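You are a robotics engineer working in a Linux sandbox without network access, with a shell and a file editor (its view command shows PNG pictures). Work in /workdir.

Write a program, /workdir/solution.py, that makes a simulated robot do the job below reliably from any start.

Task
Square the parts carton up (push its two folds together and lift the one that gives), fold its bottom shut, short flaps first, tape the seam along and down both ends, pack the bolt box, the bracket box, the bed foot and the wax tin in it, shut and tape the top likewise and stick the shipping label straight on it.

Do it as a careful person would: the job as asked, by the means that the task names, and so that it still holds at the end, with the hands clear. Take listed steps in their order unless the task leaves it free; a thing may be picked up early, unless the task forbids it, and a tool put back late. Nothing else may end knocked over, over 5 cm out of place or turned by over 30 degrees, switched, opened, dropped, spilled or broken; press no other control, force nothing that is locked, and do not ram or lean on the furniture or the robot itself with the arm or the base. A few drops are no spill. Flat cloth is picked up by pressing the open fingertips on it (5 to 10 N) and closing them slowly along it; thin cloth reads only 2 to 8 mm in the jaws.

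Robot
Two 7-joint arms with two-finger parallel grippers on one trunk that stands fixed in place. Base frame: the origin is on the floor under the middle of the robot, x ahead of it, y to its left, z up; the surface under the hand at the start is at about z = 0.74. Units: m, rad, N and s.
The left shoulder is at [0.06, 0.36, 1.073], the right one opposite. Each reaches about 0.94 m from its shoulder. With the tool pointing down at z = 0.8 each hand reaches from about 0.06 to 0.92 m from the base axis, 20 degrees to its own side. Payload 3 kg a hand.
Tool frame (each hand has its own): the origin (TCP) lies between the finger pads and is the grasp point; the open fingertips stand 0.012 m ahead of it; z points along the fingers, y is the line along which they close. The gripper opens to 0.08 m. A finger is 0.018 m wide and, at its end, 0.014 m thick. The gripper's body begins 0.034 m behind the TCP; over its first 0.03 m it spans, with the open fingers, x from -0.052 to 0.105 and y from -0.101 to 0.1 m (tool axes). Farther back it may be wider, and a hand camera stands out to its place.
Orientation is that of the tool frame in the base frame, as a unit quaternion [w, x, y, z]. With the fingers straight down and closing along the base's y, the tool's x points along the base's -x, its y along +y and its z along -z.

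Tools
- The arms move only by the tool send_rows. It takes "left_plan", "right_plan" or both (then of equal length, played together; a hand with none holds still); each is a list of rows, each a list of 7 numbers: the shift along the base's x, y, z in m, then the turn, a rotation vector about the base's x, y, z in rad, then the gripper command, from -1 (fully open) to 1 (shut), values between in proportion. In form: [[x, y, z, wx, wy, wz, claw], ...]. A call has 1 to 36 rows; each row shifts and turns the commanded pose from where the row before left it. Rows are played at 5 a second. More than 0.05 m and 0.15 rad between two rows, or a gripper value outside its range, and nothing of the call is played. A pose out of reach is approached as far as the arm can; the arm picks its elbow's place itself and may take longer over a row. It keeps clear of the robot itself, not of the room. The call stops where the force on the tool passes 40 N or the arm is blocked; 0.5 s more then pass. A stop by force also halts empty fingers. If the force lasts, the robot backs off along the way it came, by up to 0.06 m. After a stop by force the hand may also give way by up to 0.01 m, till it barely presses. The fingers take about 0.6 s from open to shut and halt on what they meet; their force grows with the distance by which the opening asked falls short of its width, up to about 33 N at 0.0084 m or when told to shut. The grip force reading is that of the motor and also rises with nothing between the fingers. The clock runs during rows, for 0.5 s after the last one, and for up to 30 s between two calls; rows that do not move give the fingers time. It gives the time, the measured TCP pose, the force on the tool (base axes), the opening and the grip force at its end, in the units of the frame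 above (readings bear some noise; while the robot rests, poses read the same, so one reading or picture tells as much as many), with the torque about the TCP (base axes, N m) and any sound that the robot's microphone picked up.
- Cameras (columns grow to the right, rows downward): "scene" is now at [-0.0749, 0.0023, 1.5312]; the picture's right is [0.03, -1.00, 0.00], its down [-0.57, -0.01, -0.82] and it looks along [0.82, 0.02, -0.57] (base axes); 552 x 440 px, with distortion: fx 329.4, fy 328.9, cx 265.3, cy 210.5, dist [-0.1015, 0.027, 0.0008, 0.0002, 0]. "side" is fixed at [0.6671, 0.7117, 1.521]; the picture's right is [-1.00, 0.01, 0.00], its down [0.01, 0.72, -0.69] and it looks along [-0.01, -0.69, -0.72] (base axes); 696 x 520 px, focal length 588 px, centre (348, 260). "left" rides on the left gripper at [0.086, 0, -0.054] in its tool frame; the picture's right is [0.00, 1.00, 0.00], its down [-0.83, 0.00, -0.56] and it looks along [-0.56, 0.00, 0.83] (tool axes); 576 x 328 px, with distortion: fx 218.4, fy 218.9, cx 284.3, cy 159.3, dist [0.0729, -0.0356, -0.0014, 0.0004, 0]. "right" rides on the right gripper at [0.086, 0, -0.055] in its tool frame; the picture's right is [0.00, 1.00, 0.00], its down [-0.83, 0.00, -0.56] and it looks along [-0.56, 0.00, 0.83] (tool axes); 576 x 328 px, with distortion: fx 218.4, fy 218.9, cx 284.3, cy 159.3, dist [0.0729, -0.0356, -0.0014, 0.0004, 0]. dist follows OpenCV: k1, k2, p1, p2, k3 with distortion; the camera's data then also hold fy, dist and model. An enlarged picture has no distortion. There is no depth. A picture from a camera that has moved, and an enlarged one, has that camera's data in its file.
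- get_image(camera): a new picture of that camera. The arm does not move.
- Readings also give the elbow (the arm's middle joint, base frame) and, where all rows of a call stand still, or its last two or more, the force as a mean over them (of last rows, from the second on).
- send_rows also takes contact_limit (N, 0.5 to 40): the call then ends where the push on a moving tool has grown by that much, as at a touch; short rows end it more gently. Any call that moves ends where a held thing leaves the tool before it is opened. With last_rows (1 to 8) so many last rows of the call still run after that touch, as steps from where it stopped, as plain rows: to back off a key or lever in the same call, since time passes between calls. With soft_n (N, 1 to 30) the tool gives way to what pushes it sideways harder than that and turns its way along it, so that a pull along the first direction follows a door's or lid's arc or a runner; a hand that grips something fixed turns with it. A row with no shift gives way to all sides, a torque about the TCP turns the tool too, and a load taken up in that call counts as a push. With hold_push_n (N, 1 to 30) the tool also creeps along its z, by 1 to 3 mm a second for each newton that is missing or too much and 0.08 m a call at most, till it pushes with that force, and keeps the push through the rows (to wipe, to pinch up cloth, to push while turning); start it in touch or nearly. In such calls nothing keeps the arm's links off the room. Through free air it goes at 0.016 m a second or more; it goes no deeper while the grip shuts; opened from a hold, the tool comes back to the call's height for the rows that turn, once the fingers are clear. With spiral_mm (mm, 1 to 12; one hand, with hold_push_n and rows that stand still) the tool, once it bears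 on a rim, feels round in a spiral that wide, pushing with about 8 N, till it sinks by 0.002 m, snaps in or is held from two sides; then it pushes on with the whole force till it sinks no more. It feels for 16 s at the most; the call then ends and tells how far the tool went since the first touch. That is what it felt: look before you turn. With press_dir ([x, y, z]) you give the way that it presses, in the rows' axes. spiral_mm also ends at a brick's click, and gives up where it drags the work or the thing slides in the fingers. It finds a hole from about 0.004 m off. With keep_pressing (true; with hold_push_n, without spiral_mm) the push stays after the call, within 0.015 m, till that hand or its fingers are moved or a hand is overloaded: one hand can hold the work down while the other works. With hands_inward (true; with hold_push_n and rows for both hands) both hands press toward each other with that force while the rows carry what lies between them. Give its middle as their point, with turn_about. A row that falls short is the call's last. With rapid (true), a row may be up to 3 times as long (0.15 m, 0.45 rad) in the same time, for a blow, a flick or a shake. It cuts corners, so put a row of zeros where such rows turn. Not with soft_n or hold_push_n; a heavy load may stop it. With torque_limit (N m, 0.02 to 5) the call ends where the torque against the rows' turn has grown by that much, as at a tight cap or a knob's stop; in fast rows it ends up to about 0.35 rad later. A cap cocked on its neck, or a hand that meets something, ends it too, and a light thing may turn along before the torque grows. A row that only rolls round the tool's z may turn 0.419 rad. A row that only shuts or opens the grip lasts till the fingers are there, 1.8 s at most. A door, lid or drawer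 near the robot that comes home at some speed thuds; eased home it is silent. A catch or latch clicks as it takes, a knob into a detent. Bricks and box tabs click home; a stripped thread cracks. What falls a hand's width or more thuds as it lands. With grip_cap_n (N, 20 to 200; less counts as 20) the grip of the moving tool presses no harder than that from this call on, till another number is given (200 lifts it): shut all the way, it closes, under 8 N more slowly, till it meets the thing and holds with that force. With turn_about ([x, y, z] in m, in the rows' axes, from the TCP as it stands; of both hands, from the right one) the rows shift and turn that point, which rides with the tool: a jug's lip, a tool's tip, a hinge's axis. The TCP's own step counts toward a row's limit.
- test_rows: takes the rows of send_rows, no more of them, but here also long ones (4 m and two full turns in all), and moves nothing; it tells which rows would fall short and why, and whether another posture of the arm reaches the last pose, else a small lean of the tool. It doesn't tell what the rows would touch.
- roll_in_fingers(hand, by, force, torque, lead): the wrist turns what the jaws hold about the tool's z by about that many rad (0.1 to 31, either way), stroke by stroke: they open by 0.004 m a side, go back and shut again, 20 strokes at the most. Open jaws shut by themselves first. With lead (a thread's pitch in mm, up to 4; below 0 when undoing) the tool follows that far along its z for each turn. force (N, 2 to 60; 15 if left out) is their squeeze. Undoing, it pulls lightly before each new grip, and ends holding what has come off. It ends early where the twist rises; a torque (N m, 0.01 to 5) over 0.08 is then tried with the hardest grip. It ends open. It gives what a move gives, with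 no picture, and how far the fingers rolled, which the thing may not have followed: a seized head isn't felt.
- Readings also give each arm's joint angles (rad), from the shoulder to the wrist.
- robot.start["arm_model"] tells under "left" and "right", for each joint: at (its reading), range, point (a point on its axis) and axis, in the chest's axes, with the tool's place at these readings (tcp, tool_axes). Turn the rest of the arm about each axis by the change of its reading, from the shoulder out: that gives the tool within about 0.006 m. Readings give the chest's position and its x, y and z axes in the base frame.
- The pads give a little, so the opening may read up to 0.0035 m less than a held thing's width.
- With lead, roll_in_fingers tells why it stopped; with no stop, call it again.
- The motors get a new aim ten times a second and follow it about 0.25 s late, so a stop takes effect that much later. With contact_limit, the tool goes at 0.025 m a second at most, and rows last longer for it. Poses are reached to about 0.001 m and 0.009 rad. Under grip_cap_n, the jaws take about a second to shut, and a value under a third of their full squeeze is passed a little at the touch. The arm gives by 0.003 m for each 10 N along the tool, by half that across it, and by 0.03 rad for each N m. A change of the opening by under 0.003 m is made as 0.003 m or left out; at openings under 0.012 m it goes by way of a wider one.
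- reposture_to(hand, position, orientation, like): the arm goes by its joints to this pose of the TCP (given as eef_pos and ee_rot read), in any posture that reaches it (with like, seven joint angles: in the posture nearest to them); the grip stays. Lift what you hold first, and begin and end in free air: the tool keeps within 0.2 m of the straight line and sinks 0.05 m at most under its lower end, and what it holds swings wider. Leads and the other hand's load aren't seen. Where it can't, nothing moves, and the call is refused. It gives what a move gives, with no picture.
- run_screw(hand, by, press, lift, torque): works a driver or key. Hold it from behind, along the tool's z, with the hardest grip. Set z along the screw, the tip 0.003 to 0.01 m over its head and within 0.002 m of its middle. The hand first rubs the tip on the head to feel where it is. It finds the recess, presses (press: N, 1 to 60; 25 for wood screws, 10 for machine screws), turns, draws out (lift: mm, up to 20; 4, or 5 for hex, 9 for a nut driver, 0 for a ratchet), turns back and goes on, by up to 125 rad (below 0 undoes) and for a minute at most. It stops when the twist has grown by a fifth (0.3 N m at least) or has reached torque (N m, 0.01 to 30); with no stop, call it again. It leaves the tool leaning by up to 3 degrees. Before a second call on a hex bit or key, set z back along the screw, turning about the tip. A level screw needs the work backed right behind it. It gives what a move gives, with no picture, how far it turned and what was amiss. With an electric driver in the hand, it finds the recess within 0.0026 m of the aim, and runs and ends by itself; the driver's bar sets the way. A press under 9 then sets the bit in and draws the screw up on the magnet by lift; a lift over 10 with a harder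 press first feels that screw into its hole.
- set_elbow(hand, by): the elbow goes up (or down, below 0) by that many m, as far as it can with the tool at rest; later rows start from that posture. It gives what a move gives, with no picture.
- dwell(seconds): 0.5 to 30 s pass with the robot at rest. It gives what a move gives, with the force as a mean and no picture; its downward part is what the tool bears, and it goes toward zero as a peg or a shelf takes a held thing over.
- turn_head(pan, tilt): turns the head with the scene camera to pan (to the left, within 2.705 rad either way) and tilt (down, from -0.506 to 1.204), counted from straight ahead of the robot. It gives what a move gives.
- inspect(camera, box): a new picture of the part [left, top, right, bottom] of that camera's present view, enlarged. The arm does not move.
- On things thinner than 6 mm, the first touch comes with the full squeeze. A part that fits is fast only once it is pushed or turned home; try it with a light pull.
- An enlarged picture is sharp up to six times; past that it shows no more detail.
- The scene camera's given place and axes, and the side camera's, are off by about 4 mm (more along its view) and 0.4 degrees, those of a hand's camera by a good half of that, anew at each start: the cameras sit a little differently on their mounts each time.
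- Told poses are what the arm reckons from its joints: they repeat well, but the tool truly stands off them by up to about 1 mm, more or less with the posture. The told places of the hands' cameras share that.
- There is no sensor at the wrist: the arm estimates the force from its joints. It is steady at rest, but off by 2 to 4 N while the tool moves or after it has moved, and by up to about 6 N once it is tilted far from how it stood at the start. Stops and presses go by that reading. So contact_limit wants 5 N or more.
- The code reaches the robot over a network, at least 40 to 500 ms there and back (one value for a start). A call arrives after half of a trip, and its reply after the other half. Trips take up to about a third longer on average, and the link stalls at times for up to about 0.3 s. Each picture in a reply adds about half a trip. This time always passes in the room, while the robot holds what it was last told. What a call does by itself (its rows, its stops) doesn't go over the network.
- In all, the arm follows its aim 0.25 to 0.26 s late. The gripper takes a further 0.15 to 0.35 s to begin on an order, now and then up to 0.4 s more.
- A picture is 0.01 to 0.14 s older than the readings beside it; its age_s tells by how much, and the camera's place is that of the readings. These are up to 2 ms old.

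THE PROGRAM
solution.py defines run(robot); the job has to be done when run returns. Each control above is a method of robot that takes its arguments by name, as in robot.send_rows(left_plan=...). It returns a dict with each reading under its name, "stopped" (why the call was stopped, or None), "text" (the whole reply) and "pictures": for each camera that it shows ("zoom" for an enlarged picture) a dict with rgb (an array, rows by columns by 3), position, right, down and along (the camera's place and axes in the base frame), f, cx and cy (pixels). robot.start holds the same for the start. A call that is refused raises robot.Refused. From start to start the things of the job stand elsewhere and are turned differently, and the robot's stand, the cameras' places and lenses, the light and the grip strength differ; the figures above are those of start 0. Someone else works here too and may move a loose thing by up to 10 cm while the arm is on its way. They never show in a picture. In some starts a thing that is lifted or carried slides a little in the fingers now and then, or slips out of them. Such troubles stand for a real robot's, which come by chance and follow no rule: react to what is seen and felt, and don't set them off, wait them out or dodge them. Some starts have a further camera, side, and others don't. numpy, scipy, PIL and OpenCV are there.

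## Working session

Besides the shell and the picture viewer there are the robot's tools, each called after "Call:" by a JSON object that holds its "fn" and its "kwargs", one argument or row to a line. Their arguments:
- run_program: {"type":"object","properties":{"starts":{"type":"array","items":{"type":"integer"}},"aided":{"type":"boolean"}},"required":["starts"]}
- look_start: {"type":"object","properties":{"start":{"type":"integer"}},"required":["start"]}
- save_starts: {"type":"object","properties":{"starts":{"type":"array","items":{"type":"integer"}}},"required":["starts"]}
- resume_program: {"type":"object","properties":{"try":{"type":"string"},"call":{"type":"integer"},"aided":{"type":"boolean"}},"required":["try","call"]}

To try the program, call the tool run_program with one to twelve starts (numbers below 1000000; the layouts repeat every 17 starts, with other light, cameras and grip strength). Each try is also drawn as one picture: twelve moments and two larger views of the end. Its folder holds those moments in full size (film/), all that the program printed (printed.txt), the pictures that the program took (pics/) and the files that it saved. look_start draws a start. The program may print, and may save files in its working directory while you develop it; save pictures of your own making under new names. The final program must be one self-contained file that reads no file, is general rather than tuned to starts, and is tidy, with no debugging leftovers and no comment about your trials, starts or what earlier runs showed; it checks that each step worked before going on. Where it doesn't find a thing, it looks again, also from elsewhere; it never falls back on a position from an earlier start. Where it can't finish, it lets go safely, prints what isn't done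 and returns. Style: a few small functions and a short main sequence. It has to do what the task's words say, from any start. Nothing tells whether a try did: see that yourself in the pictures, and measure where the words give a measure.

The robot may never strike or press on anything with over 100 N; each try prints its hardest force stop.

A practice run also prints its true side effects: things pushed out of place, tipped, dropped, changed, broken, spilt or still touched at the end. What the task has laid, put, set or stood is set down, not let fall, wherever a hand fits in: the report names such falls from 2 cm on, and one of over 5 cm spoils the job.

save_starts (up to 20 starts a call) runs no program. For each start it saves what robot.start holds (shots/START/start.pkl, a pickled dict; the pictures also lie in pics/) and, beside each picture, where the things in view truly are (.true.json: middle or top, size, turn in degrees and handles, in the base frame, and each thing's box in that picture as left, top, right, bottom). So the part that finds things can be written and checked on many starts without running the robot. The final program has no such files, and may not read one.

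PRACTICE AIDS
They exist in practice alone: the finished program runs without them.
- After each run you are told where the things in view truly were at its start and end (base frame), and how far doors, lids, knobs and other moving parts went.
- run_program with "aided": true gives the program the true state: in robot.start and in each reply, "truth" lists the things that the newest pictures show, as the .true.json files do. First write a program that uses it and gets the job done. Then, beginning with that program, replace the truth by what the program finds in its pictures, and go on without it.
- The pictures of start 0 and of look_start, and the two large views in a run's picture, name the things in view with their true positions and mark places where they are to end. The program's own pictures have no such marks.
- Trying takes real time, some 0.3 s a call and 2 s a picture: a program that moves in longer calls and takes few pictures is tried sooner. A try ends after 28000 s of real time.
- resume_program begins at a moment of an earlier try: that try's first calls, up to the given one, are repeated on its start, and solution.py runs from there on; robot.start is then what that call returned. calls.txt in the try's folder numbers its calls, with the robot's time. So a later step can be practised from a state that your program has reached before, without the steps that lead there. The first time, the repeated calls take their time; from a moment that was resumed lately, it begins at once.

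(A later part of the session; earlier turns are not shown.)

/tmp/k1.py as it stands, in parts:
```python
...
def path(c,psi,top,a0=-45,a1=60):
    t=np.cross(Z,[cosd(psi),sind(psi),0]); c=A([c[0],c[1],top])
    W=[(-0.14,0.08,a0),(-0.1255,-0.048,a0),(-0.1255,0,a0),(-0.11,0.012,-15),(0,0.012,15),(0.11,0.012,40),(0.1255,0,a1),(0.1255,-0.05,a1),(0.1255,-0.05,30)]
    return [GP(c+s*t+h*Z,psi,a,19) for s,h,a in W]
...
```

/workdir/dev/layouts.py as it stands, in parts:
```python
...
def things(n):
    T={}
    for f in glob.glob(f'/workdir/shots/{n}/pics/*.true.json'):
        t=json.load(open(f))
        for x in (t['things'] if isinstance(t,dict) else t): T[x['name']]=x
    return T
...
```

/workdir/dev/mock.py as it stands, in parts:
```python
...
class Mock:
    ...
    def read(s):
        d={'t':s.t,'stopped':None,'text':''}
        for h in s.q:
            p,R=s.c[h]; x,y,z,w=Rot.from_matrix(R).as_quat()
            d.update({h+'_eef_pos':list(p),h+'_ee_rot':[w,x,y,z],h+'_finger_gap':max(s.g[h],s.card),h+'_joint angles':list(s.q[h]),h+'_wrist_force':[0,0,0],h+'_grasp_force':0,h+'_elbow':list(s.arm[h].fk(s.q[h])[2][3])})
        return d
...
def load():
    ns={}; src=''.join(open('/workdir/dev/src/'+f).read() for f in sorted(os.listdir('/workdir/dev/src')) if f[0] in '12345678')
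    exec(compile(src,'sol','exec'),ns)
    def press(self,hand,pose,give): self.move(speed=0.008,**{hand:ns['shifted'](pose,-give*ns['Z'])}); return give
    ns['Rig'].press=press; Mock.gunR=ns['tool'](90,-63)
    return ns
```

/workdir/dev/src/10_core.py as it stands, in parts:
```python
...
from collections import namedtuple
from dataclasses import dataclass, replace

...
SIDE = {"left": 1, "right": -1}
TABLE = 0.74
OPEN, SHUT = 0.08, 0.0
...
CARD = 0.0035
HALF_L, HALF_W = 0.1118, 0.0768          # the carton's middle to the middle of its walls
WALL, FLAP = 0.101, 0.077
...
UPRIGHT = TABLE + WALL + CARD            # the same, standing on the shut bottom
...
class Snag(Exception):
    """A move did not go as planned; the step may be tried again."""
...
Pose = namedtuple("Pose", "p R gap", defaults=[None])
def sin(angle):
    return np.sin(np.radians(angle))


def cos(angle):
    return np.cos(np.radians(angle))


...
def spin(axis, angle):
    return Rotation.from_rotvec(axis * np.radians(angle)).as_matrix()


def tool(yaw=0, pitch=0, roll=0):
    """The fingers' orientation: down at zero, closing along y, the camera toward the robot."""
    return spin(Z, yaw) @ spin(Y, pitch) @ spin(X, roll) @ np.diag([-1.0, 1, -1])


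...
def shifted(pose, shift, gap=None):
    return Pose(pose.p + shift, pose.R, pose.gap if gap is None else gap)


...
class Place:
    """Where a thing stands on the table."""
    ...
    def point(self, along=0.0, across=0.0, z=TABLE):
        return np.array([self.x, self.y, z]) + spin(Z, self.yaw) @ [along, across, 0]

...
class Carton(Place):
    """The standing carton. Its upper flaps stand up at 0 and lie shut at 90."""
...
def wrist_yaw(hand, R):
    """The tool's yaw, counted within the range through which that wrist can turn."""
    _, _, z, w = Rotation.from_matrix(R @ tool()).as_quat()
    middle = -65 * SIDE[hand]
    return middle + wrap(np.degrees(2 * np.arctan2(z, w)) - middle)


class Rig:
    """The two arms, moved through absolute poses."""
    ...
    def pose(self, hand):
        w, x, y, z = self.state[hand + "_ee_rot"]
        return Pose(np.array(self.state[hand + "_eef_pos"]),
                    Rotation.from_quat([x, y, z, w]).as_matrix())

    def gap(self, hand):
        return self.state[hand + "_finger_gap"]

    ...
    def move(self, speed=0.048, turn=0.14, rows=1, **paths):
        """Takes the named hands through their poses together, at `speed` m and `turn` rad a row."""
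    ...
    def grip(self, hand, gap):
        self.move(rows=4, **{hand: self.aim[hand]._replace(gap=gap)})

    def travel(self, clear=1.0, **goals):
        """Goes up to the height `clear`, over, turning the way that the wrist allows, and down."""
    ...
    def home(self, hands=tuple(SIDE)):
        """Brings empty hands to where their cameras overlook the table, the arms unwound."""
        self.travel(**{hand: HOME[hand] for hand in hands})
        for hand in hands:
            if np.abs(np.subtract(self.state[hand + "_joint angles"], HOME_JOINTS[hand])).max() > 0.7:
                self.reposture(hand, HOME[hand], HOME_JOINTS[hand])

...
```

View /tmp/m.png

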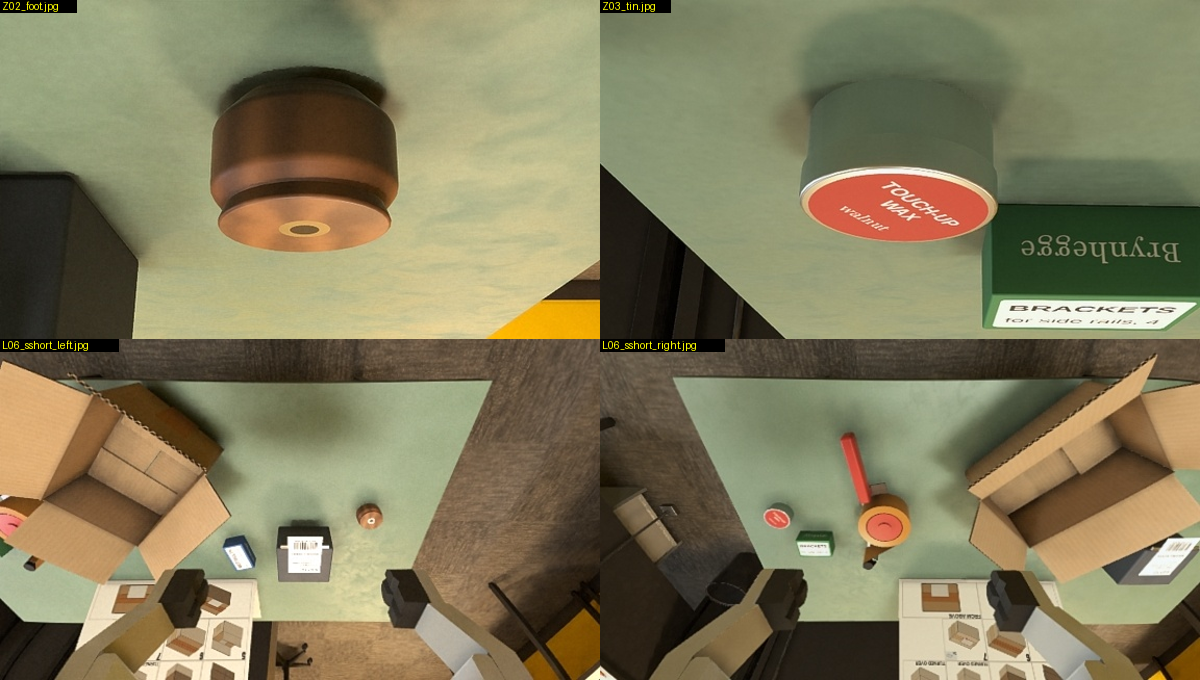

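```bash
cd /workdir/dev; cat > src/15_things.py <<'E'


# ---------------------------------------------------------------- the things of the job

Part = namedtuple("Part", "length width height along across round", defaults=[0, 0, False])
Thing = namedtuple("Thing", "name parts")

BOLT_BOX = Thing("bolt box", [Part(0.085, 0.048, 0.032)])
BRACKET_BOX = Thing("bracket box", [Part(0.075, 0.052, 0.034)])
BED_FOOT = Thing("bed foot", [Part(0.052, 0.052, 0.036, round=True)])
WAX_TIN = Thing("wax tin", [Part(0.053, 0.053, 0.025, round=True)])
GUN = Thing("red tape gun", [Part(0.13, 0.022, 0.045, -0.088, -0.018), Part(0.106, 0.106, 0.058, 0.035, 0.009, True),
                             Part(0.09, 0.04, 0.058, 0.11, -0.04)])
FEEDER = Thing("shipping label", [Part(0.12, 0.118, 0.075, 0, 0.03), Part(0.07, 0.105, 0.075)])
E
cat > src/50_pack.py <<'E'


# ---------------------------------------------------------------- packing

def balls(xs, ys, zs, radius):
    return [(x, y, z, radius) for x in xs for y in ys for z in zs]


HAND = np.array(balls((-0.018, 0, 0.018), np.linspace(-0.089, 0.089, 11), (-0.046, -0.07, -0.093), 0.012)  # body
                + balls((0.05, 0.075, 0.095), (-0.006, 0.006), (-0.059, -0.072), 0.012)                    # camera
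                + balls((-0.041,), (-0.03, 0, 0.03), (-0.053, -0.07), 0.012)                               # its plug
                + balls((0,), (-0.047, 0.047), (0.002, -0.012, -0.027), 0.01)                              # fingers
                + balls((0,), (0,), (-0.15, -0.18, -0.21), 0.052))                                         # last link
OPEN_CARTON = [Part(0.31, 0.155, 0.172), Part(0.225, 0.28, 0.152)]
FLOOR = TABLE + CARD
STOWAGE = {"bolt box": (0.031, FLOOR), "bracket box": (0.033, FLOOR + 0.032),   # across the carton, and on what
           "bed foot": (-0.045, FLOOR), "wax tin": (-0.044, FLOOR + 0.036)}
CARRY = 0.96

Grasp = namedtuple("Grasp", "hand pick put")


def wrist(hand, pose):
    """Where the wrist's centre comes to lie, and how much reach the arm has left there."""
    shoulder = np.array([0.06, 0.36 * SIDE[hand], 1.073])
    joint = pose.p - 0.207 * pose.R[:, 2]
    toward = pose.R[:, :2] @ pose.R[:, :2].T @ (shoulder - joint)
    centre = joint + 0.088 * toward / np.linalg.norm(toward)
    azimuth = np.degrees(np.arctan2(*(joint - shoulder)[1::-1]))
    twist = abs(SIDE[hand] * (wrist_yaw(hand, pose.R) - azimuth) + 45)
    return centre, min(0.71 - np.linalg.norm(centre - shoulder), (155 - twist) * 0.002)


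def room_among(hand, pose, obstacles):
    """The hand's least distance from the (place, parts) that stand about."""
    points = np.vstack([pose.p + HAND[:, :3] @ pose.R.T, wrist(hand, pose)[0]])
    gaps = []
    for place, parts in obstacles:
        for part in parts:
            d = np.abs((points - place.point(part.along, part.across)) @ spin(Z, place.yaw))
            if part.round:
                d[:, 0], d[:, 1] = np.hypot(d[:, 0], d[:, 1]), 0
            d = np.maximum(d - [part.length / 2, part.width / 2, part.height], 0)
            gaps.append(np.linalg.norm(d, axis=1) - np.r_[HAND[:, 3], 0.07])
    return np.min(gaps)


def room_inside(pose, carton):
    """The hand's least distance from the long walls and their spread flaps."""
    _, across, up = ((pose.p + HAND[:, :3] @ pose.R.T - carton.point(z=carton.rim)) @ spin(Z, carton.yaw)).T
    inward = HALF_W - CARD / 2 - np.abs(across)
    over_flap = inward * cos(carton.long_flaps) - up * sin(carton.long_flaps)
    return np.min(np.maximum(inward, over_flap) - HAND[:, 3])


def plan_grasp(item, place, carton, obstacles):
    """Chooses the hand, its heading and its lean with the most room both at the item and in the carton.

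    The hand only fits in with its fingers closing along the carton, so the items make two stacks at its middle.
    """
    part = item.parts[0]
    across, rest = STOWAGE[item.name]
    height = max(part.height - (0.008 if part.round else 0.003), 0.017)
    headings = range(0, 360, 15) if part.round else (place.yaw, place.yaw + 180)
    options = []
    for hand, lean, offset in product(SIDE, range(-20, 36, 5), (0,) if part.round else (0, -0.012, 0.012)):
        def over(point, yaw):
            return Pose(point + spin(Z, yaw) @ [offset, 0, height], tool(yaw, lean))

        def fit(put):
            return min(room_inside(put, carton), wrist(hand, put)[1])

        put = max((over(carton.point(0, across, rest + 0.005), carton.yaw + turn) for turn in (90, -90)), key=fit)
        for pick in (over(place.point(), yaw) for yaw in headings) if fit(put) > 0 else ():
            room = min(fit(put), wrist(hand, pick)[1], room_among(hand, pick, obstacles))
            outermost = (pick.p[0] + HAND[:, :3] @ pick.R[0] + HAND[:, 3]).max()
            turning = abs(wrist_yaw(hand, pick.R) - wrist_yaw(hand, put.R))
            merit = (min(room, 0.012) + 0.1 * min(room, 0.04) - 0.15 * max(outermost - 0.95, 0)
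                     - 0.1 * abs(offset) - 5e-6 * turning)
            if room > 0:
                options.append((merit, Grasp(hand, pick, put)))
    if not options:
        raise Snag(f"no room for a hand at the {item.name}")
    return max(options, key=lambda option: option[0])[1]


def holds(rig, hand, item):
    return abs(rig.gap(hand) - item.parts[0].width) < 0.005


def pack(rig, item, grasp):
    hand, pick, put = grasp
    rig.travel(CARRY, **{hand: shifted(pick, 0.05 * Z, OPEN)})
    rig.move(speed=0.015, **{hand: pick})
    rig.grip(hand, SHUT)
    if not holds(rig, hand, item):
        raise Snag(f"missed the {item.name}")
    rig.move(speed=0.015, **{hand: shifted(pick, 0.03 * Z)})
    rig.travel(CARRY, **{hand: shifted(put, 0.09 * Z)})
    rig.move(speed=0.012, **{hand: put})
    rig.grip(hand, item.parts[0].width + 0.018)
    rig.move(speed=0.02, **{hand: shifted(put, 0.09 * Z)})
E
sed -i 's/^from dataclasses import dataclass, replace/from dataclasses import dataclass, replace\nfrom itertools import product/' src/10_core.py
cat > /tmp/w/m8.py <<'E'
import sys; sys.path.insert(0,'/workdir/dev')
import mock,layouts,time; globals().update(mock.load())
np.set_printoptions(precision=2,suppress=True,linewidth=200)
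def carton_boxes(c):
    R=spin(Z,c.yaw); o=[]
    for s in(1,-1):
        o.append(('wall',c.point(0,s*HALF_W,0.792),R,np.array([HALF_L,.002,.052]))); o.append(('end',c.point(s*HALF_L,0,0.792),R,np.array([.002,HALF_W,.052])))
        Rl=R@spin(X,s*c.long_flaps); o.append(('long',c.point(0,s*HALF_W,c.rim)+Rl[:,2]*FLAP/2,Rl,np.array([HALF_L,.002,FLAP/2])))
        Rs=R@spin(Y,-s*c.short_flaps); o.append(('short',c.point(s*HALF_L,0,c.rim)+Rs[:,2]*FLAP/2,Rs,np.array([.002,HALF_W,FLAP/2])))
    return o
def world(n):
    T=layouts.things(n); T.setdefault('red tape gun',dict(centre=[0.764,-0.371 if n==11 else -0.271],yaw=10))
    return {t.name:(Place(*T[t.name]['centre'][:2],T[t.name]['yaw']),t.parts) for t in (BOLT_BOX,BRACKET_BOX,BED_FOOT,WAX_TIN,GUN,FEEDER)}
if __name__=='__main__':
  for n in range(17):
    W=world(n); c=Carton(0.675,max(0.04,W[GUN.name][0].y+0.245),-45,UPRIGHT,-54,-33); o='%2d'%n
    for it in (BOLT_BOX,BRACKET_BOX,BED_FOOT,WAX_TIN):
        p=W.pop(it.name)[0]; obs=list(W.values())+[(c,OPEN_CARTON)]
        try: g=plan_grasp(it,p,c,obs)
        except Snag as e: o+=' | NONE'; continue
        yaw=wrist_yaw(g.hand,g.pick.R); lean=np.degrees(np.arcsin(g.pick.R[2,0]))
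        o+=' | %s y%d>%d d%d r%d/%d/%d/%d x%.2f'%(g.hand[0],yaw,wrist_yaw(g.hand,g.put.R),round(lean),1e3*room_among(g.hand,g.pick,obs),1e3*wrist(g.hand,g.pick)[1],1e3*room_inside(g.put,c),1e3*wrist(g.hand,g.put)[1],(g.pick.p[0]+HAND[:,:3]@g.pick.R[0]+HAND[:,3]).max())
        if len(sys.argv)>1:
            m=mock.Mock(); rig=Rig(m); m.card=it.parts[0].width; m.margin=0.002; m.margin2=0.02
            m.boxes=carton_boxes(c)+[(k,pl.point(q.along,q.across,TABLE+q.height/2),spin(Z,pl.yaw),np.array([q.length,q.width,q.height])/2) for k,(pl,ps) in W.items() for q in ps]
            pack(rig,it,g); rig.home([g.hand])
    print(o)
E
time python3 /tmp/w/m8.py
```

```text
 0 | NONE | r y177>225 d35 r10/8/18/13 x0.96 | l y-150>45 d35 r21/116/7/67 x0.72 | r y60>45 d25 r21/13/11/12 x0.91
 1 | l y-43>-135 d30 r13/101/10/112 x0.79 | r y146>225 d20 r31/49/16/14 x0.92 | l y45>45 d35 r92/97/7/67 x0.79 | r y45>45 d25 r81/32/11/12 x0.86
 2 | l y-70>-135 d30 r46/179/10/112 x0.75 | NONE | l y75>45 d35 r81/19/7/67 x0.85 | r y45>45 d25 r28/102/11/12 x0.79
 3 | l y-138>-135 d30 r17/115/10/112 x0.81 | r y16>45 d0 r13/22/9/41 x0.89 | NONE | r y45>45 d25 r66/66/11/12 x0.83
 4 | l y-190>-135 d30 r4/34/10/112 x0.68 | r y186>225 d20 r13/16/16/14 x0.95 | NONE | r y45>45 d25 r31/47/11/12 x0.85
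 5 | l y-187>-135 d30 r29/29/10/112 x0.75 | r y153>225 d20 r31/37/16/14 x0.94 | l y105>45 d35 r42/26/7/67 x0.92 | r y45>45 d25 r72/23/11/12 x0.87
 6 | l y-153>-135 d30 r87/69/10/130 x0.73 | r y27>45 d0 r51/76/9/22 x0.84 | l y105>45 d35 r60/21/7/79 x0.88 | r y45>45 d20 r3/134/1/12 x0.77
 7 | l y-98>-135 d30 r17/160/10/130 x0.79 | r y24>45 d0 r26/50/9/22 x0.86 | NONE | r y60>45 d20 r12/134/1/12 x0.78
 8 | NONE | r y39>45 d0 r53/10/9/41 x0.92 | l y45>45 d35 r67/139/7/67 x0.74 | r y45>45 d25 r17/154/11/12 x0.74
 9 | l y-135>-135 d30 r21/142/10/112 x0.72 | r y62>225 d20 r61/16/16/14 x0.91 | NONE | r y45>45 d25 r15/135/11/12 x0.76
10 | l y-167>-135 d30 r72/59/10/130 x0.65 | r y153>225 d25 r31/87/25/18 x0.89 | NONE | r y45>45 d20 r48/124/1/12 x0.78
11 | l y21>-135 d30 r9/8/1/107 x0.89 | r y112>225 d20 r32/102/16/14 x0.85 | l y105>45 d35 r82/9/7/67 x0.95 | r y45>45 d25 r24/140/11/12 x0.75
12 | l y-166>-135 d30 r21/83/10/112 x0.66 | r y118>225 d35 r27/28/22/12 x0.95 | l y105>45 d35 r35/8/7/67 x0.95 | r y45>45 d25 r15/100/11/12 x0.79
13 | l y-188>-135 d30 r11/1/8/109 x0.88 | r y59>225 d20 r58/99/16/14 x0.82 | l y45>45 d35 r42/128/7/67 x0.76 | r y105>45 d25 r30/19/11/12 x0.94
14 | NONE | NONE | l y90>45 d35 r60/19/7/67 x0.89 | r y75>45 d25 r89/24/11/12 x0.91
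15 | l y-195>-135 d35 r31/10/9/108 x0.73 | NONE | l y90>45 d35 r108/17/7/67 x0.90 | r y45>45 d25 r39/52/11/12 x0.85
16 | l y-181>-135 d30 r7/50/10/112 x0.68 | NONE | l y45>45 d35 r32/54/7/67 x0.82 | r y45>45 d25 r39/163/11/12 x0.73
real	0m7.237s
user	0m6.923s
sys	0m0.120s
```

```bash
cd /workdir/dev; python3 - <<'E'
p='src/50_pack.py'; s=open(p).read()
s=s.replace("""balls((0.05, 0.075, 0.095), (-0.006, 0.006), (-0.059, -0.072), 0.012)                    # camera""",
"""balls((0.079, 0.095), (-0.006, 0.006), (-0.059, -0.072), 0.011)                          # camera""")
s=s.replace("(155 - twist) * 0.002","(163 - twist) * 0.002")
s=s.replace('Grasp = namedtuple("Grasp", "hand pick put")','Grasp = namedtuple("Grasp", "hand pick put room")')
a=s.index("def plan_grasp"); b=s.index("def holds")
s=s[:a]+'''def on_item(item, point, yaw, lean, roll=0, offset=0.0):
    """The hand high up on an item that stands on `point`."""
    part = item.parts[0]
    height = max(part.height - (0.008 if part.round else 0.003), 0.017 + 0.054 * abs(sin(roll)))
    return Pose(point + spin(Z, yaw) @ [offset, 0, height], tool(yaw, lean, roll))


def headings(item, place):
    return range(0, 360, 15) if item.parts[0].round else (place.yaw, place.yaw + 180)


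def room_at(hand, pose, obstacles):
    return min(wrist(hand, pose)[1], room_among(hand, pose, obstacles))


def merit(grasp):
    """Ranks grasps by their room, then by how little they reach beyond the item and turn the wrist."""
    hand, pick, put, room = grasp
    outermost = (pick.p[0] + HAND[:, :3] @ pick.R[0] + HAND[:, 3]).max()
    turning = abs(wrist_yaw(hand, pick.R) - wrist_yaw(hand, put.R))
    return min(room, 0.012) + 0.1 * min(room, 0.04) - 0.15 * max(outermost - 0.95, 0) - 5e-6 * turning


def plan_packing(item, place, carton, obstacles):
    """Chooses the hand, its heading and its lean with the most room both at the item and in the carton.

    The hand only fits in with its fingers closing along the carton, so the items make two stacks at its middle.
    """
    across, rest = STOWAGE[item.name]
    options = []
    for hand, lean, offset, tilt in product(SIDE, range(-20, 36, 5), (0, -0.012, 0.012), (0, -10, 10)):
        def fit(put):
            return min(room_inside(put, carton), wrist(hand, put)[1])

        spot = carton.point(0, across, rest + 0.005 + abs(sin(tilt)) * item.parts[0].length / 2)
        put = max((on_item(item, spot, carton.yaw + turn, lean, 0, offset) for turn in (90, -90)), key=fit)
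        if fit(put) < 0 or offset and item.parts[0].round:
            continue
        for yaw in headings(item, place):
            pick = on_item(item, place.point(), yaw, lean + tilt, 0, offset)
            grasp = Grasp(hand, pick, put, min(fit(put), room_at(hand, pick, [*obstacles, (carton, OPEN_CARTON)])))
            options.append((merit(grasp) - 0.08 * abs(offset) - 0.0003 * abs(tilt), grasp))
    return max(options, key=lambda option: option[0])[1]


def plan_fetching(item, place, carton, obstacles, free_places):
    """For an item that cannot be packed from where it stands: a move to a place from which it can."""
    options = []
    for hand, yaw, lean, roll in product(SIDE, headings(item, place), range(-35, 36, 5), range(-24, 25, 8)):
        pick = on_item(item, place.point(), yaw, lean, roll)
        if wrist(hand, pick)[1] > 0 and not (roll and item.parts[0].round):
            grasp = Grasp(hand, pick, pick, room_at(hand, pick, obstacles))
            options.append((merit(grasp) - 0.0001 * abs(roll) - 0.00002 * abs(lean), grasp))
    hand, pick, _, room = max(options, key=lambda option: option[0], default=(0, Grasp(None, None, None, 0)))[1]
    for free, turn in product(sorted(free_places, key=lambda p: np.linalg.norm(p.point() - place.point())), (0, 45, -45, 90, -90)):
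        goal = replace(free, yaw=place.yaw + turn)
        put = Pose(goal.point() + pick.p - place.point() + 0.002 * Z, spin(Z, turn) @ pick.R) if room > 0 else None
        if put and room_at(hand, put, obstacles) > 0.015 and plan_packing(item, goal, carton, obstacles).room > 0.009:
            return Grasp(hand, pick, put, room)
    raise Snag(f"no room for a hand at the {item.name}")


'''+s[b:]
s=s.replace("hand, pick, put = grasp\n    rig.travel","hand, pick, put, _ = grasp\n    rig.travel")
open(p,'w').write(s)
E
cat > /tmp/w/m8.py <<'E'
import sys; sys.path.insert(0,'/workdir/dev')
import mock,layouts,time; globals().update(mock.load())
np.set_printoptions(precision=2,suppress=True,linewidth=200)
def carton_boxes(c):
    R=spin(Z,c.yaw); o=[]
    for s in(1,-1):
        o.append(('wall',c.point(0,s*HALF_W,0.792),R,np.array([HALF_L,.002,.052]))); o.append(('end',c.point(s*HALF_L,0,0.792),R,np.array([.002,HALF_W,.052])))
        Rl=R@spin(X,s*c.long_flaps); o.append(('long',c.point(0,s*HALF_W,c.rim)+Rl[:,2]*FLAP/2,Rl,np.array([HALF_L,.002,FLAP/2])))
        Rs=R@spin(Y,-s*c.short_flaps); o.append(('short',c.point(s*HALF_L,0,c.rim)+Rs[:,2]*FLAP/2,Rs,np.array([.002,HALF_W,FLAP/2])))
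    return o
def world(n):
    T=layouts.things(n); T.setdefault('red tape gun',dict(centre=[0.764,-0.371 if n==11 else -0.271],yaw=10))
    return {t.name:(Place(*T[t.name]['centre'][:2],T[t.name]['yaw']),t.parts) for t in (BOLT_BOX,BRACKET_BOX,BED_FOOT,WAX_TIN,GUN,FEEDER)}
def show(g,obs,c=None):
    lean=np.degrees(np.arcsin(g.pick.R[2,0])); l2=np.degrees(np.arcsin(g.put.R[2,0])); roll=np.degrees(np.arcsin(g.pick.R[2,1]))
    return '%s y%d>%d d%d>%d%s r%d x%.2f'%(g.hand[0],wrist_yaw(g.hand,g.pick.R),wrist_yaw(g.hand,g.put.R),round(lean),round(l2),' roll%d'%roll if abs(roll)>1 else '',1e3*g.room,(g.pick.p[0]+HAND[:,:3]@g.pick.R[0]+HAND[:,3]).max())
if __name__=='__main__':
  for n in range(17):
    W=world(n); c=Carton(0.675,max(0.04,W[GUN.name][0].y+0.245),-45,UPRIGHT,-54,-33); o='%2d'%n
    for it in (BOLT_BOX,BRACKET_BOX,BED_FOOT,WAX_TIN):
        p=W.pop(it.name)[0]; obs=list(W.values())
        g=plan_packing(it,p,c,obs); o+=' | '+show(g,obs)
        if g.room<0.005:
            free=[Place(x,y) for x in np.arange(0.62,0.83,0.04) for y in np.arange(-0.5,0.51,0.04) if abs(y)>0.3 and all(np.hypot(x-q.x,y-q.y)>0.12 for q,_ in obs)]
            try: f=plan_fetching(it,p,c,obs,free); o+=' FETCH '+show(f,obs)+str(f.put.p[:2])
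            except Snag: o+=' NONE'
            continue
        if len(sys.argv)>1:
            m=mock.Mock(); rig=Rig(m); m.card=it.parts[0].width; m.margin=0.002; m.margin2=0.02
            m.boxes=carton_boxes(c)+[(k,pl.point(q.along,q.across,TABLE+q.height/2),spin(Z,pl.yaw),np.array([q.length,q.width,q.height])/2) for k,(pl,ps) in W.items() for q in ps]
            pack(rig,it,g); rig.home([g.hand])
    print(o)
E
time python3 /tmp/w/m8.py
```

```text
 0 | l y-224>-135 d25>25 r-13 x0.96 FETCH l y-40>-85 d-25>-25 roll14 r12 x0.95[0.82 0.46] | r y177>225 d35>35 r8 x0.96 | l y-135>45 d25>35 r12 x0.74 | r y60>45 d25>25 r12 x0.91
 1 | l y-43>-135 d35>35 r10 x0.79 | r y146>225 d25>25 r26 x0.91 | l y45>45 d25>35 r12 x0.77 | r y45>45 d25>25 r12 x0.86
 2 | l y-70>-135 d35>35 r10 x0.74 | r y43>45 d-20>-10 r-18 x0.99 FETCH r y37>37 d-35>-35 roll-13 r21 x0.96[ 0.82 -0.38] | l y60>45 d25>35 r12 x0.85 | r y45>45 d25>25 r12 x0.79
 3 | l y-138>-135 d35>35 r10 x0.83 | r y196>225 d20>20 r12 x0.92 | l y-210>45 d30>30 r-12 x0.95 NONE | r y45>45 d25>25 r12 x0.83
 4 | l y-190>-135 d40>30 r11 x0.66 | r y186>225 d20>20 r13 x0.94 | l y-240>45 d25>35 r-30 x0.96 FETCH l y-195>-195 d35>35 r1 x0.93[0.7  0.34] | r y45>45 d25>25 r12 x0.85
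 5 | l y-187>-135 d35>35 r10 x0.76 | r y153>225 d25>25 r26 x0.93 | l y105>45 d25>35 r12 x0.92 | r y45>45 d25>25 r12 x0.87
 6 | l y-153>-135 d35>35 r10 x0.74 | r y27>45 d0>0 r10 x0.84 | l y105>45 d25>35 r12 x0.88 | r y45>45 d10>20 r6 x0.75
 7 | l y-99>-135 d35>35 r10 x0.80 | r y24>45 d0>0 r10 x0.86 | l y-210>45 d35>35 r-12 x0.96 FETCH l y30>30 d-35>-35 r10 x0.95[0.78 0.34] | r y45>45 d10>20 r6 x0.77
 8 | l y-226>-135 d15>25 r-30 x0.94 FETCH l y-44>45 d-5>-5 roll23 r30 x0.93[0.78 0.34] | r y39>45 d0>0 r10 x0.92 | l y45>45 d25>35 r12 x0.72 | r y45>45 d25>25 r12 x0.74
 9 | l y-135>-135 d35>35 r10 x0.73 | r y62>225 d20>20 r16 x0.91 | l y45>45 d35>35 r0 x0.83 FETCH l y0>0 d0>0 r89 x0.74[0.7  0.34] | r y45>45 d25>25 r12 x0.76
10 | l y-167>-135 d35>35 r10 x0.67 | r y153>225 d25>25 r26 x0.89 | l y-210>45 d45>35 r-9 x0.98 NONE | r y45>45 d10>20 r6 x0.77
11 | l y21>-135 d25>35 r13 x0.87 | r y112>225 d25>25 r26 x0.85 | l y-120>45 d25>35 r12 x0.95 | r y45>45 d25>25 r12 x0.75
12 | l y-166>-135 d35>35 r10 x0.68 | r y118>225 d30>30 r24 x0.95 | l y105>45 d35>35 r8 x0.95 | r y45>45 d25>25 r12 x0.79
13 | l y-188>-135 d40>30 r15 x0.86 | r y59>225 d25>25 r26 x0.83 | l y45>45 d25>35 r12 x0.74 | r y105>45 d25>25 r12 x0.94
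14 | l y-165>-135 d20>30 r-21 x0.98 NONE | r y-91>45 d-5>-5 r-28 x0.98 FETCH r y94>139 d25>25 roll-21 r28 x0.95[ 0.7  -0.38] | l y90>45 d25>35 r12 x0.89 | r y75>45 d25>25 r12 x0.91
15 | l y-195>-135 d35>35 r10 x0.72 | r y34>45 d-15>-5 r6 x0.94 | l y90>45 d25>35 r12 x0.90 | r y45>45 d25>25 r12 x0.85
16 | l y-181>-135 d40>30 r11 x0.66 | r y107>225 d45>35 r-47 x1.02 NONE | l y45>45 d25>35 r12 x0.80 | r y45>45 d25>25 r12 x0.73
real	0m27.651s
user	0m27.041s
sys	0m0.178s
```

```bash
cd /workdir/dev; cat > /tmp/w/m9.py <<'E'
exec(open('/tmp/w/m8.py').read().split("if __name__")[0])
def table(pose): return (pose.p[2]+HAND[:,:3]@pose.R[2]-HAND[:,3]).min()-TABLE
for n,it in ((3,BED_FOOT),(4,BED_FOOT),(7,BED_FOOT),(10,BED_FOOT),(14,BOLT_BOX),(0,BOLT_BOX),(8,BOLT_BOX),(16,BRACKET_BOX),(14,BRACKET_BOX),(2,BRACKET_BOX)):
    W=world(n); p=W.pop(it.name)[0]; obs=list(W.values()); O=[]
    for hand,yaw,lean,roll,off in product(SIDE,headings(it,p),range(-35,56,5),range(-24,25,8),(0,-0.02,0.02)):
        if it.parts[0].round and off: continue
        P=on_item(it,p.point(),yaw,lean,roll,off); w=wrist(hand,P)[1]+0.005
        if w>-0.03:
            r=room_among(hand,P,obs); t=table(P); O.append((min(2*w,r,t+0.01,0.015)-0.0001*abs(roll)-0.00002*abs(lean),hand,round(wrist_yaw(hand,P.R)),lean,roll,off,round(w*1e3),round(r*1e3),round(t*1e3),round((P.p[0]+HAND[:,:3]@P.R[0]+HAND[:,3]).max(),2)))
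    O.sort(reverse=True); print(n,it.name,p)
    for o in O[:2]+[o for o in O if o[4]==0][:1]: print('   %.3f'%o[0],*o[1:])
E
python3 /tmp/w/m9.py
```

```text
3 bed foot Place(x=0.892, y=0.223, yaw=115.0)
   0.012 left -92 10 24 0 16 17 8 0.97
   0.012 left -93 15 24 0 13 23 9 0.97
   0.002 left -135 55 0 0 12 3 13 0.95
4 bed foot Place(x=0.877, y=0.049, yaw=10.0)
   0.014 left -180 40 0 0 8 76 16 0.92
   0.014 left -195 40 0 0 11 69 16 0.92
   0.014 left -180 40 0 0 8 76 16 0.92
7 bed foot Place(x=0.905, y=0.266, yaw=133.0)
   0.014 left -135 50 0 0 9 24 17 0.96
   0.014 left -135 55 0 0 10 24 13 0.96
   0.014 left -135 50 0 0 9 24 17 0.96
10 bed foot Place(x=0.941, y=0.259, yaw=156.0)
   0.008 left -200 45 -24 0 6 12 14 0.97
   0.008 left -182 55 -24 0 6 19 14 0.96
   0.003 left -180 50 0 0 2 10 17 0.97
14 bolt box Place(x=0.91, y=0.174, yaw=-165.0)
   0.013 left 18 -35 8 -0.02 10 17 11 0.92
   0.013 left -162 35 -8 0.02 10 17 12 0.95
   0.009 left -165 55 0 0.02 33 10 14 0.91
0 bolt box Place(x=0.893, y=0.164, yaw=136.0)
   0.013 left -41 -20 16 0 10 16 8 0.95
   0.013 left -220 25 -16 0 8 32 8 0.95
   0.001 left -44 -30 0 0 8 2 17 0.96
8 bolt box Place(x=0.865, y=0.285, yaw=134.0)
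   0.013 left -45 -5 16 0.02 15 19 7 0.95
   0.013 left -47 5 16 0 8 18 7 0.95
   0.003 left -46 -15 0 0.02 8 4 17 0.96
16 bracket box Place(x=0.932, y=-0.466, yaw=107.0)
   0.012 right 112 25 -24 0.02 8 68 10 0.99
   0.012 right -68 -25 24 -0.02 8 19 10 0.99
14 bracket box Place(x=0.879, y=-0.418, yaw=89.0)
   0.013 right 89 0 -16 0.02 25 29 7 0.96
   0.013 right 89 0 -16 0 24 25 7 0.96
   -0.046 right 89 5 0 0.02 -23 29 19 0.98
2 bracket box Place(x=0.912, y=-0.375, yaw=-137.0)
   0.014 right 43 -25 0 -0.02 8 49 19 0.97
   0.014 right 43 -30 0 -0.02 15 52 19 0.96
   0.014 right 43 -25 0 -0.02 8 49 19 0.97
```

```bash
cd /workdir/dev; cat > /tmp/w/m9.py <<'E'
exec(open('/tmp/w/m8.py').read().split("if __name__")[0])
def on_item(item,point,yaw,lean,roll=0,offset=0.):
    part=item.parts[0]
    height=max(part.height-0.008,0.004+0.012*cos(lean)+0.009*abs(sin(lean))+0.048*abs(sin(roll)))
    return Pose(point+spin(Z,yaw)@[offset,0,height],tool(yaw,0,roll)@spin(Y,lean))
def table(pose): return (pose.p[2]+HAND[:,:3]@pose.R[2]-HAND[:,3])[HAND[:,2]<-0.03].min()-TABLE
for n,it in ((3,BED_FOOT),(4,BED_FOOT),(7,BED_FOOT),(10,BED_FOOT),(14,BOLT_BOX),(0,BOLT_BOX),(8,BOLT_BOX),(16,BRACKET_BOX),(14,BRACKET_BOX),(2,BRACKET_BOX)):
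    W=world(n); p=W.pop(it.name)[0]; obs=list(W.values()); O=[]; rd=it.parts[0].round
    for hand,yaw,dy,lean,roll,off in product(SIDE,headings(it,p),(0,) if rd else (0,-15,15),range(-35,56,5),range(-16,17,8),(0,-0.02,0.02)):
        if rd and off: continue
        P=on_item(it,p.point(),yaw+dy,lean,roll,off); w=wrist(hand,P)[1]+0.005
        if w>-0.01:
            r=room_among(hand,P,obs); t=table(P); O.append((min(w,r,t,0.012)-0.0001*abs(roll)-0.00002*abs(lean)-0.0001*abs(dy),hand,round(wrist_yaw(hand,P.R)),dy,lean,roll,off,round(w*1e3),round(r*1e3),round(t*1e3),round((P.p[0]+HAND[:,:3]@P.R[0]+HAND[:,3]).max(),2)))
    O.sort(reverse=True); print(n,it.name,p)
    for o in O[:1]+[o for o in O if o[5]==0][:1]: print('   %.3f'%o[0],*o[1:])
print(np.allclose(tool(20)@spin(Y,25),tool(20,25)))
E
python3 /tmp/w/m9.py
```

```text
3 bed foot Place(x=0.892, y=0.223, yaw=115.0)
   0.010 left -114 0 40 16 0 13 12 18 0.96
   0.002 left -135 0 55 0 0 12 3 13 0.95
4 bed foot Place(x=0.877, y=0.049, yaw=10.0)
   0.011 left -195 0 45 0 0 14 69 24 0.91
   0.011 left -195 0 45 0 0 14 69 24 0.91
7 bed foot Place(x=0.905, y=0.266, yaw=133.0)
   0.011 left -150 0 35 0 0 16 12 36 0.96
   0.011 left -150 0 35 0 0 16 12 36 0.96
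10 bed foot Place(x=0.941, y=0.259, yaw=156.0)
   0.001 left -180 0 50 0 0 2 10 19 0.97
   0.001 left -180 0 50 0 0 2 10 19 0.97
14 bolt box Place(x=0.91, y=0.174, yaw=-165.0)
   0.010 left -168 0 40 -8 0.02 18 16 24 0.94
   0.009 left -150 15 50 0 0.02 14 29 15 0.93
0 bolt box Place(x=0.893, y=0.164, yaw=136.0)
   0.009 left -49 0 -35 16 0.02 12 19 14 0.96
   0.006 left -29 15 -30 0 0 15 8 17 0.94
8 bolt box Place(x=0.865, y=0.285, yaw=134.0)
   0.010 left -46 0 0 16 0 19 12 37 0.94
   0.003 left -46 0 -15 0 0.02 7 4 45 0.96
16 bracket box Place(x=0.932, y=-0.466, yaw=107.0)
   0.008 right 115 15 45 -16 0.02 12 42 15 0.98
   -0.009 right 122 15 55 0 0.02 -7 9 11 0.99
14 bracket box Place(x=0.879, y=-0.418, yaw=89.0)
   0.010 right 89 0 0 -16 0.02 24 28 37 0.96
   -0.003 right 104 15 30 0 0.02 -1 3 39 0.97
2 bracket box Place(x=0.912, y=-0.375, yaw=-137.0)
   0.011 right 43 0 -30 0 -0.02 13 51 19 0.96
   0.011 right 43 0 -30 0 -0.02 13 51 19 0.96
True
```

```bash
cd /workdir/dev; grep -l label e*.py; cat e10.py e11.py e12.py; grep -n "^def \|^class " base.py; python3 -c "
import layouts
T=layouts.things(14); print(T['shipping label']); print(T['label feeder']); T=layouts.things(0); print(T['shipping label']); print(T['label feeder']);print(T['red tape gun'])"
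```

```text
def run(robot):
    g=Rig(robot)
    c=A([0.6545,0.0375,0.8675]); C=rz(-4)
    def F(s,n,h): return at(c+C@[0,s*(0.1118-n),0.047+h],C@rz(-15*s)@DOWN,[0,-s*0.04,0.012])
    def both(*P,**k): return g.go(left=[F(1,*p) for p in P],right=[F(-1,*p) for p in P],**k)
    both((0.035,0.03),speed=0.02,quiet=True)
    for P in ([(0.035,0),(0.03,-0.036)],[(0.02,-0.038)],[(0.011,-0.038)],[(0.03,-0.036),(0.035,0.03),(0.035,0.11)]):
        both(*P,speed=0.008,tag=str(P[-1])); T=truth(g,None,cams=('side',))
    c,yaw=carton_pose(T); log(c,yaw); C=rz(yaw+90); c[2]=0.8675
    e=A([0.662,0.04,0.8675])
    def L(f,dz): 
        K=rz((yaw+90)*(1-f)+90*f); return c+(e-c)*f+K@[0.0768,0,0.112+dz],K@rz(-90)@DOWN
    g.go(left=([0.65,0.2,1.06],rz(-45)@DOWN),right=([0.6,-0.3,1.05],DOWN),quiet=True)
    g.go(left=[L(0,0.06),L(0,0)],speed=0.03,lg=-0.3,quiet=True)
    g.go(lg=1,n=4)
    g.go(left=[L(0,0.012)]+[L(f,0.012) for f in (0.25,0.5,0.75,1)]+[L(1,0)],quiet=True)
    g.go(lg=-1,n=4,quiet=True)
    g.go(left=(g.cmd['left'][0]+[0,0,0.06],None),quiet=True)
    T=truth(g,'a')
    def G(s,a,r,up=0):
        n=r*sind(a)-0.002*cosd(a); h=r*cosd(a)+0.002*sind(a)
        R=rx(-22*s)@frame([0,0,-1],[0,s,0])
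        return at(e+[0,s*(0.0768-n),0.0505+h+up],R,[-0.006*cosd(a),0,0.011])
    def both(*P,**k): return g.go(left=[G(1,*p) for p in P],right=[G(-1,*p) for p in P],**k)
    both((-30,0.07,0.06),quiet=True); both((-20,0.065),speed=0.02)
    for P in ([(0,0.065),(10,0.065)],[(20,0.063)],[(35,0.06)],[(50,0.055),(65,0.05)],[(78,0.045),(88,0.042)],[(88,0.042,0.03),(60,0.04,0.06)]):
        r=both(*P,speed=0.008,tag=str(P[-1])); T=truth(g,'b%d'%P[-1][0],cams=('side',))
        if r['stopped'] or abs(g.F('left')).max()>25: break
    truth(g,'c')
def run(robot):
    g=Rig(robot); B=19
    g.cmd['right']=GP([0.72,0.04,0.925],90,-5,B)
    g.go(left=[(g.cmd['left'][0]+[0,0.0,0.05],None),([0.62,0.2,1.0],None),cam_pose([0.75,0.04,0.91],0.24,[-0.15,-1,-0.45],[0,0,-1])],lg=-1); FT(g)
    g.pic('left','a'); zoom(g,'left',[0.75,0.04,0.91],0.2,'b'); truth(g,'c',show=('carton','gun','tape'))
    g.go(right=GP([0.66,0.04,0.925],90,-5,B),speed=0.006); FT(g)
    zoom(g,'left',[0.73,0.04,0.91],0.25,'d');  truth(g,None,show=('carton','gun','tape'))
def run(robot):
    g=Rig(robot); th=62; top=0.7525
    R=frame([cosd(th),0,-sind(th)],[0,1,0])
    g.go(right=[(g.cmd['right'][0]+[0,-0.03,0.06],None),cam_pose([0.70,0.08,0.77],0.26,[0.15,1,-0.6],[0,0,-1])],quiet=True)
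    g.go(left=[([0.70,0.25,0.92],None),([0.69,0.08,0.88],R)])
    def view(n,p=[0.71,0.08,0.775],s=0.17): FT(g,'left'); zoom(g,'right',p,s,n); truth(g,None,cams=('side',),show=('shipping',))
    view('a',[0.71,0.08,0.83],0.2)
    g.go(left=[([0.69,0.08,0.83],R),([0.675,0.08,0.812],R)],speed=0.006); view('b')
    g.go(left=[([0.66,0.08,0.795],R),([0.655,0.08,0.782],R)],speed=0.005); view('c')
    robot.dwell(seconds=3)
    g.go(lg=0.65,n=4); view('d')
    g.go(left=([0.63,0.08,0.80],R),speed=0.005); view('e')
    g.go(left=([0.60,0.08,0.85],R),speed=0.01); view('f')
6:def log(*a): print(*a,file=_LOG,flush=True)
7:def unit(v): v=A(v,float); return v/np.linalg.norm(v)
8:def q2R(q): return Rot.from_quat([q[1],q[2],q[3],q[0]]).as_matrix()
9:def R2q(R): q=Rot.from_matrix(R).as_quat(); return [float(q[3]),float(q[0]),float(q[1]),float(q[2])]
10:def rv(v): return Rot.from_rotvec(v).as_matrix()
11:def rx(d): return rv([np.radians(d),0,0])
12:def ry(d): return rv([0,np.radians(d),0])
13:def rz(d): return rv([0,0,np.radians(d)])
15:def frame(z,x):
17:def tip(p,R): return (A(p,float)-0.012*R[:,2],R)
19:class Rig:
77:def cam_pose(target,dist,look,down):
83:def truth(g,name=None,cams=('side','scene'),show=('carton',),full=False):
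101:def at(p,R,local): return (A(p,float)-R@A(local,float),R)
102:def project(P,pts):
110:def zoom(g,cam,p,size,name):
117:def sind(a): return np.sin(np.radians(a))
118:def cosd(a): return np.cos(np.radians(a))
120:def GP(p,psi,al,be=0,L=0.178):
125:def FT(g,h='right'):
127:def carton_pose(T):
{'name': 'shipping label', 'centre': [0.856, 0.33, 0.815], 'size': [0.07, 0.105, 0.0], 'yaw': -90.0, 'tilt': 0, 'foot_top_z': [0.814, 0.816], 'box': [289, 223, 327, 257]}Traceback (most recent call last):
  File "<string>", line 3, in <module>
    T=layouts.things(14); print(T['shipping label']); print(T['label feeder']); T=layouts.things(0); print(T['shipping label']); print(T['label feeder']);print(T['red tape gun'])
                                                            ~^^^^^^^^^^^^^^^^
KeyError: 'label feeder'
```

```bash
cd /workdir/runs; for d in $(grep -l "shipping" */solution.py | head -8 | xargs -n1 dirname); do echo "== $d"; ls $d | grep -v film | tr '\n' ' ' | cut -c1-250; echo; done; d=$(grep -l "shipping" */solution.py | head -8 | xargs -n1 dirname | sed -n 1,8p); for x in $d; do if grep -q "^def run" $x/solution.py && ! grep -q "class Snag" $x/solution.py; then echo "=== $x"; awk '/^def run/,0' $x/solution.py | head -30; cut -c1-170 $x/log.txt | head -24; fi; done
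```

```text
== 028_start14
a.pkl a.png b.pkl b.png c.pkl c.png calls.txt d.pkl d.png e.pkl e.png f.pkl f.png log.txt pics printed.txt solution.py 

=== 028_start14
def run(robot):
    g=Rig(robot); th=62; top=0.7525
    R=frame([cosd(th),0,-sind(th)],[0,1,0])
    g.go(right=[(g.cmd['right'][0]+[0,-0.03,0.06],None),cam_pose([0.70,0.08,0.77],0.26,[0.15,1,-0.6],[0,0,-1])],quiet=True)
    g.go(left=[([0.70,0.25,0.92],None),([0.69,0.08,0.88],R)])
    def view(n,p=[0.71,0.08,0.775],s=0.17): FT(g,'left'); zoom(g,'right',p,s,n); truth(g,None,cams=('side',),show=('shipping',))
    view('a',[0.71,0.08,0.83],0.2)
    g.go(left=[([0.69,0.08,0.83],R),([0.675,0.08,0.812],R)],speed=0.006); view('b')
    g.go(left=[([0.66,0.08,0.795],R),([0.655,0.08,0.782],R)],speed=0.005); view('c')
    robot.dwell(seconds=3)
    g.go(lg=0.65,n=4); view('d')
    g.go(left=([0.63,0.08,0.80],R),speed=0.005); view('e')
    g.go(left=([0.60,0.08,0.85],R),speed=0.01); view('f')
[t=45.9]  l:[0.6892 0.0793 0.8793] F=[-1.1  1.8 -4. ] g=0.0003  
     FT [-1.15, 1.18, -4.51] [-0.05, -0.25, -0.06] 0.0003 21.5 [-0.382, 0.822, 0.908, 1.855, -1.461, 0.695, -0.187]
   T  shipping label:[0.708, 0.08, 0.837] y-90.0 t67
[t=52.4]  l:[0.6755 0.0794 0.8111] F=[ 0.8 -1.6 -2.4] g=0.0003  
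     FT [0.86, -1.51, -2.51] [0.28, 0.08, 0.05] 0.0003 20.7 [-0.304, 0.902, 0.794, 1.848, -1.609, 0.639, -0.045]
   T  shipping label:[0.711, 0.08, 0.785] y-90.0 t38
[t=57.9]  l:[0.6553 0.0801 0.7808] F=[ 1.   1.  -1.9] g=0.0003  
     FT [0.82, 1.08, -1.92] [-0.1, 0.0, -0.12] 0.0003 21.2 [-0.29, 0.929, 0.768, 1.88, -1.707, 0.628, 0.054]
   T  shipping label:[0.695, 0.08, 0.77] y-90.0 t6
[t=66.9]  l:[0.6553 0.08   0.7809] F=[ 0.8  0.7 -1.9] g=0.0144  
     FT [0.79, 0.75, -1.92] [-0.11, -0.01, -0.15] 0.0144 0.0 [-0.29, 0.929, 0.768, 1.88, -1.707, 0.628, 0.054]
   T  shipping label:[0.692, 0.08, 0.768] y-90.0 t8
[t=72.0]  l:[0.6304 0.08   0.7992] F=[ 0.1 -1.1 -3.1] g=0.0144  
     FT [-0.04, -1.07, -3.08] [0.25, 0.03, 0.05] 0.0144 0.0 [-0.316, 0.845, 0.792, 1.977, -1.696, 0.625, 0.098]
   T  shipping label:[0.663, 0.087, 0.778] y-81.0 t41
[t=77.0]  l:[0.6    0.08   0.8489] F=[ 1.  -0.3 -3.3] g=0.0144  
     FT [1.22, -0.14, -3.55] [0.04, -0.04, -0.13] 0.0144 0.1 [-0.4, 0.693, 0.892, 2.115, -1.6, 0.625, 0.084]
   T  shipping label:[0.612, 0.088, 0.804] y-80.0 t67
```

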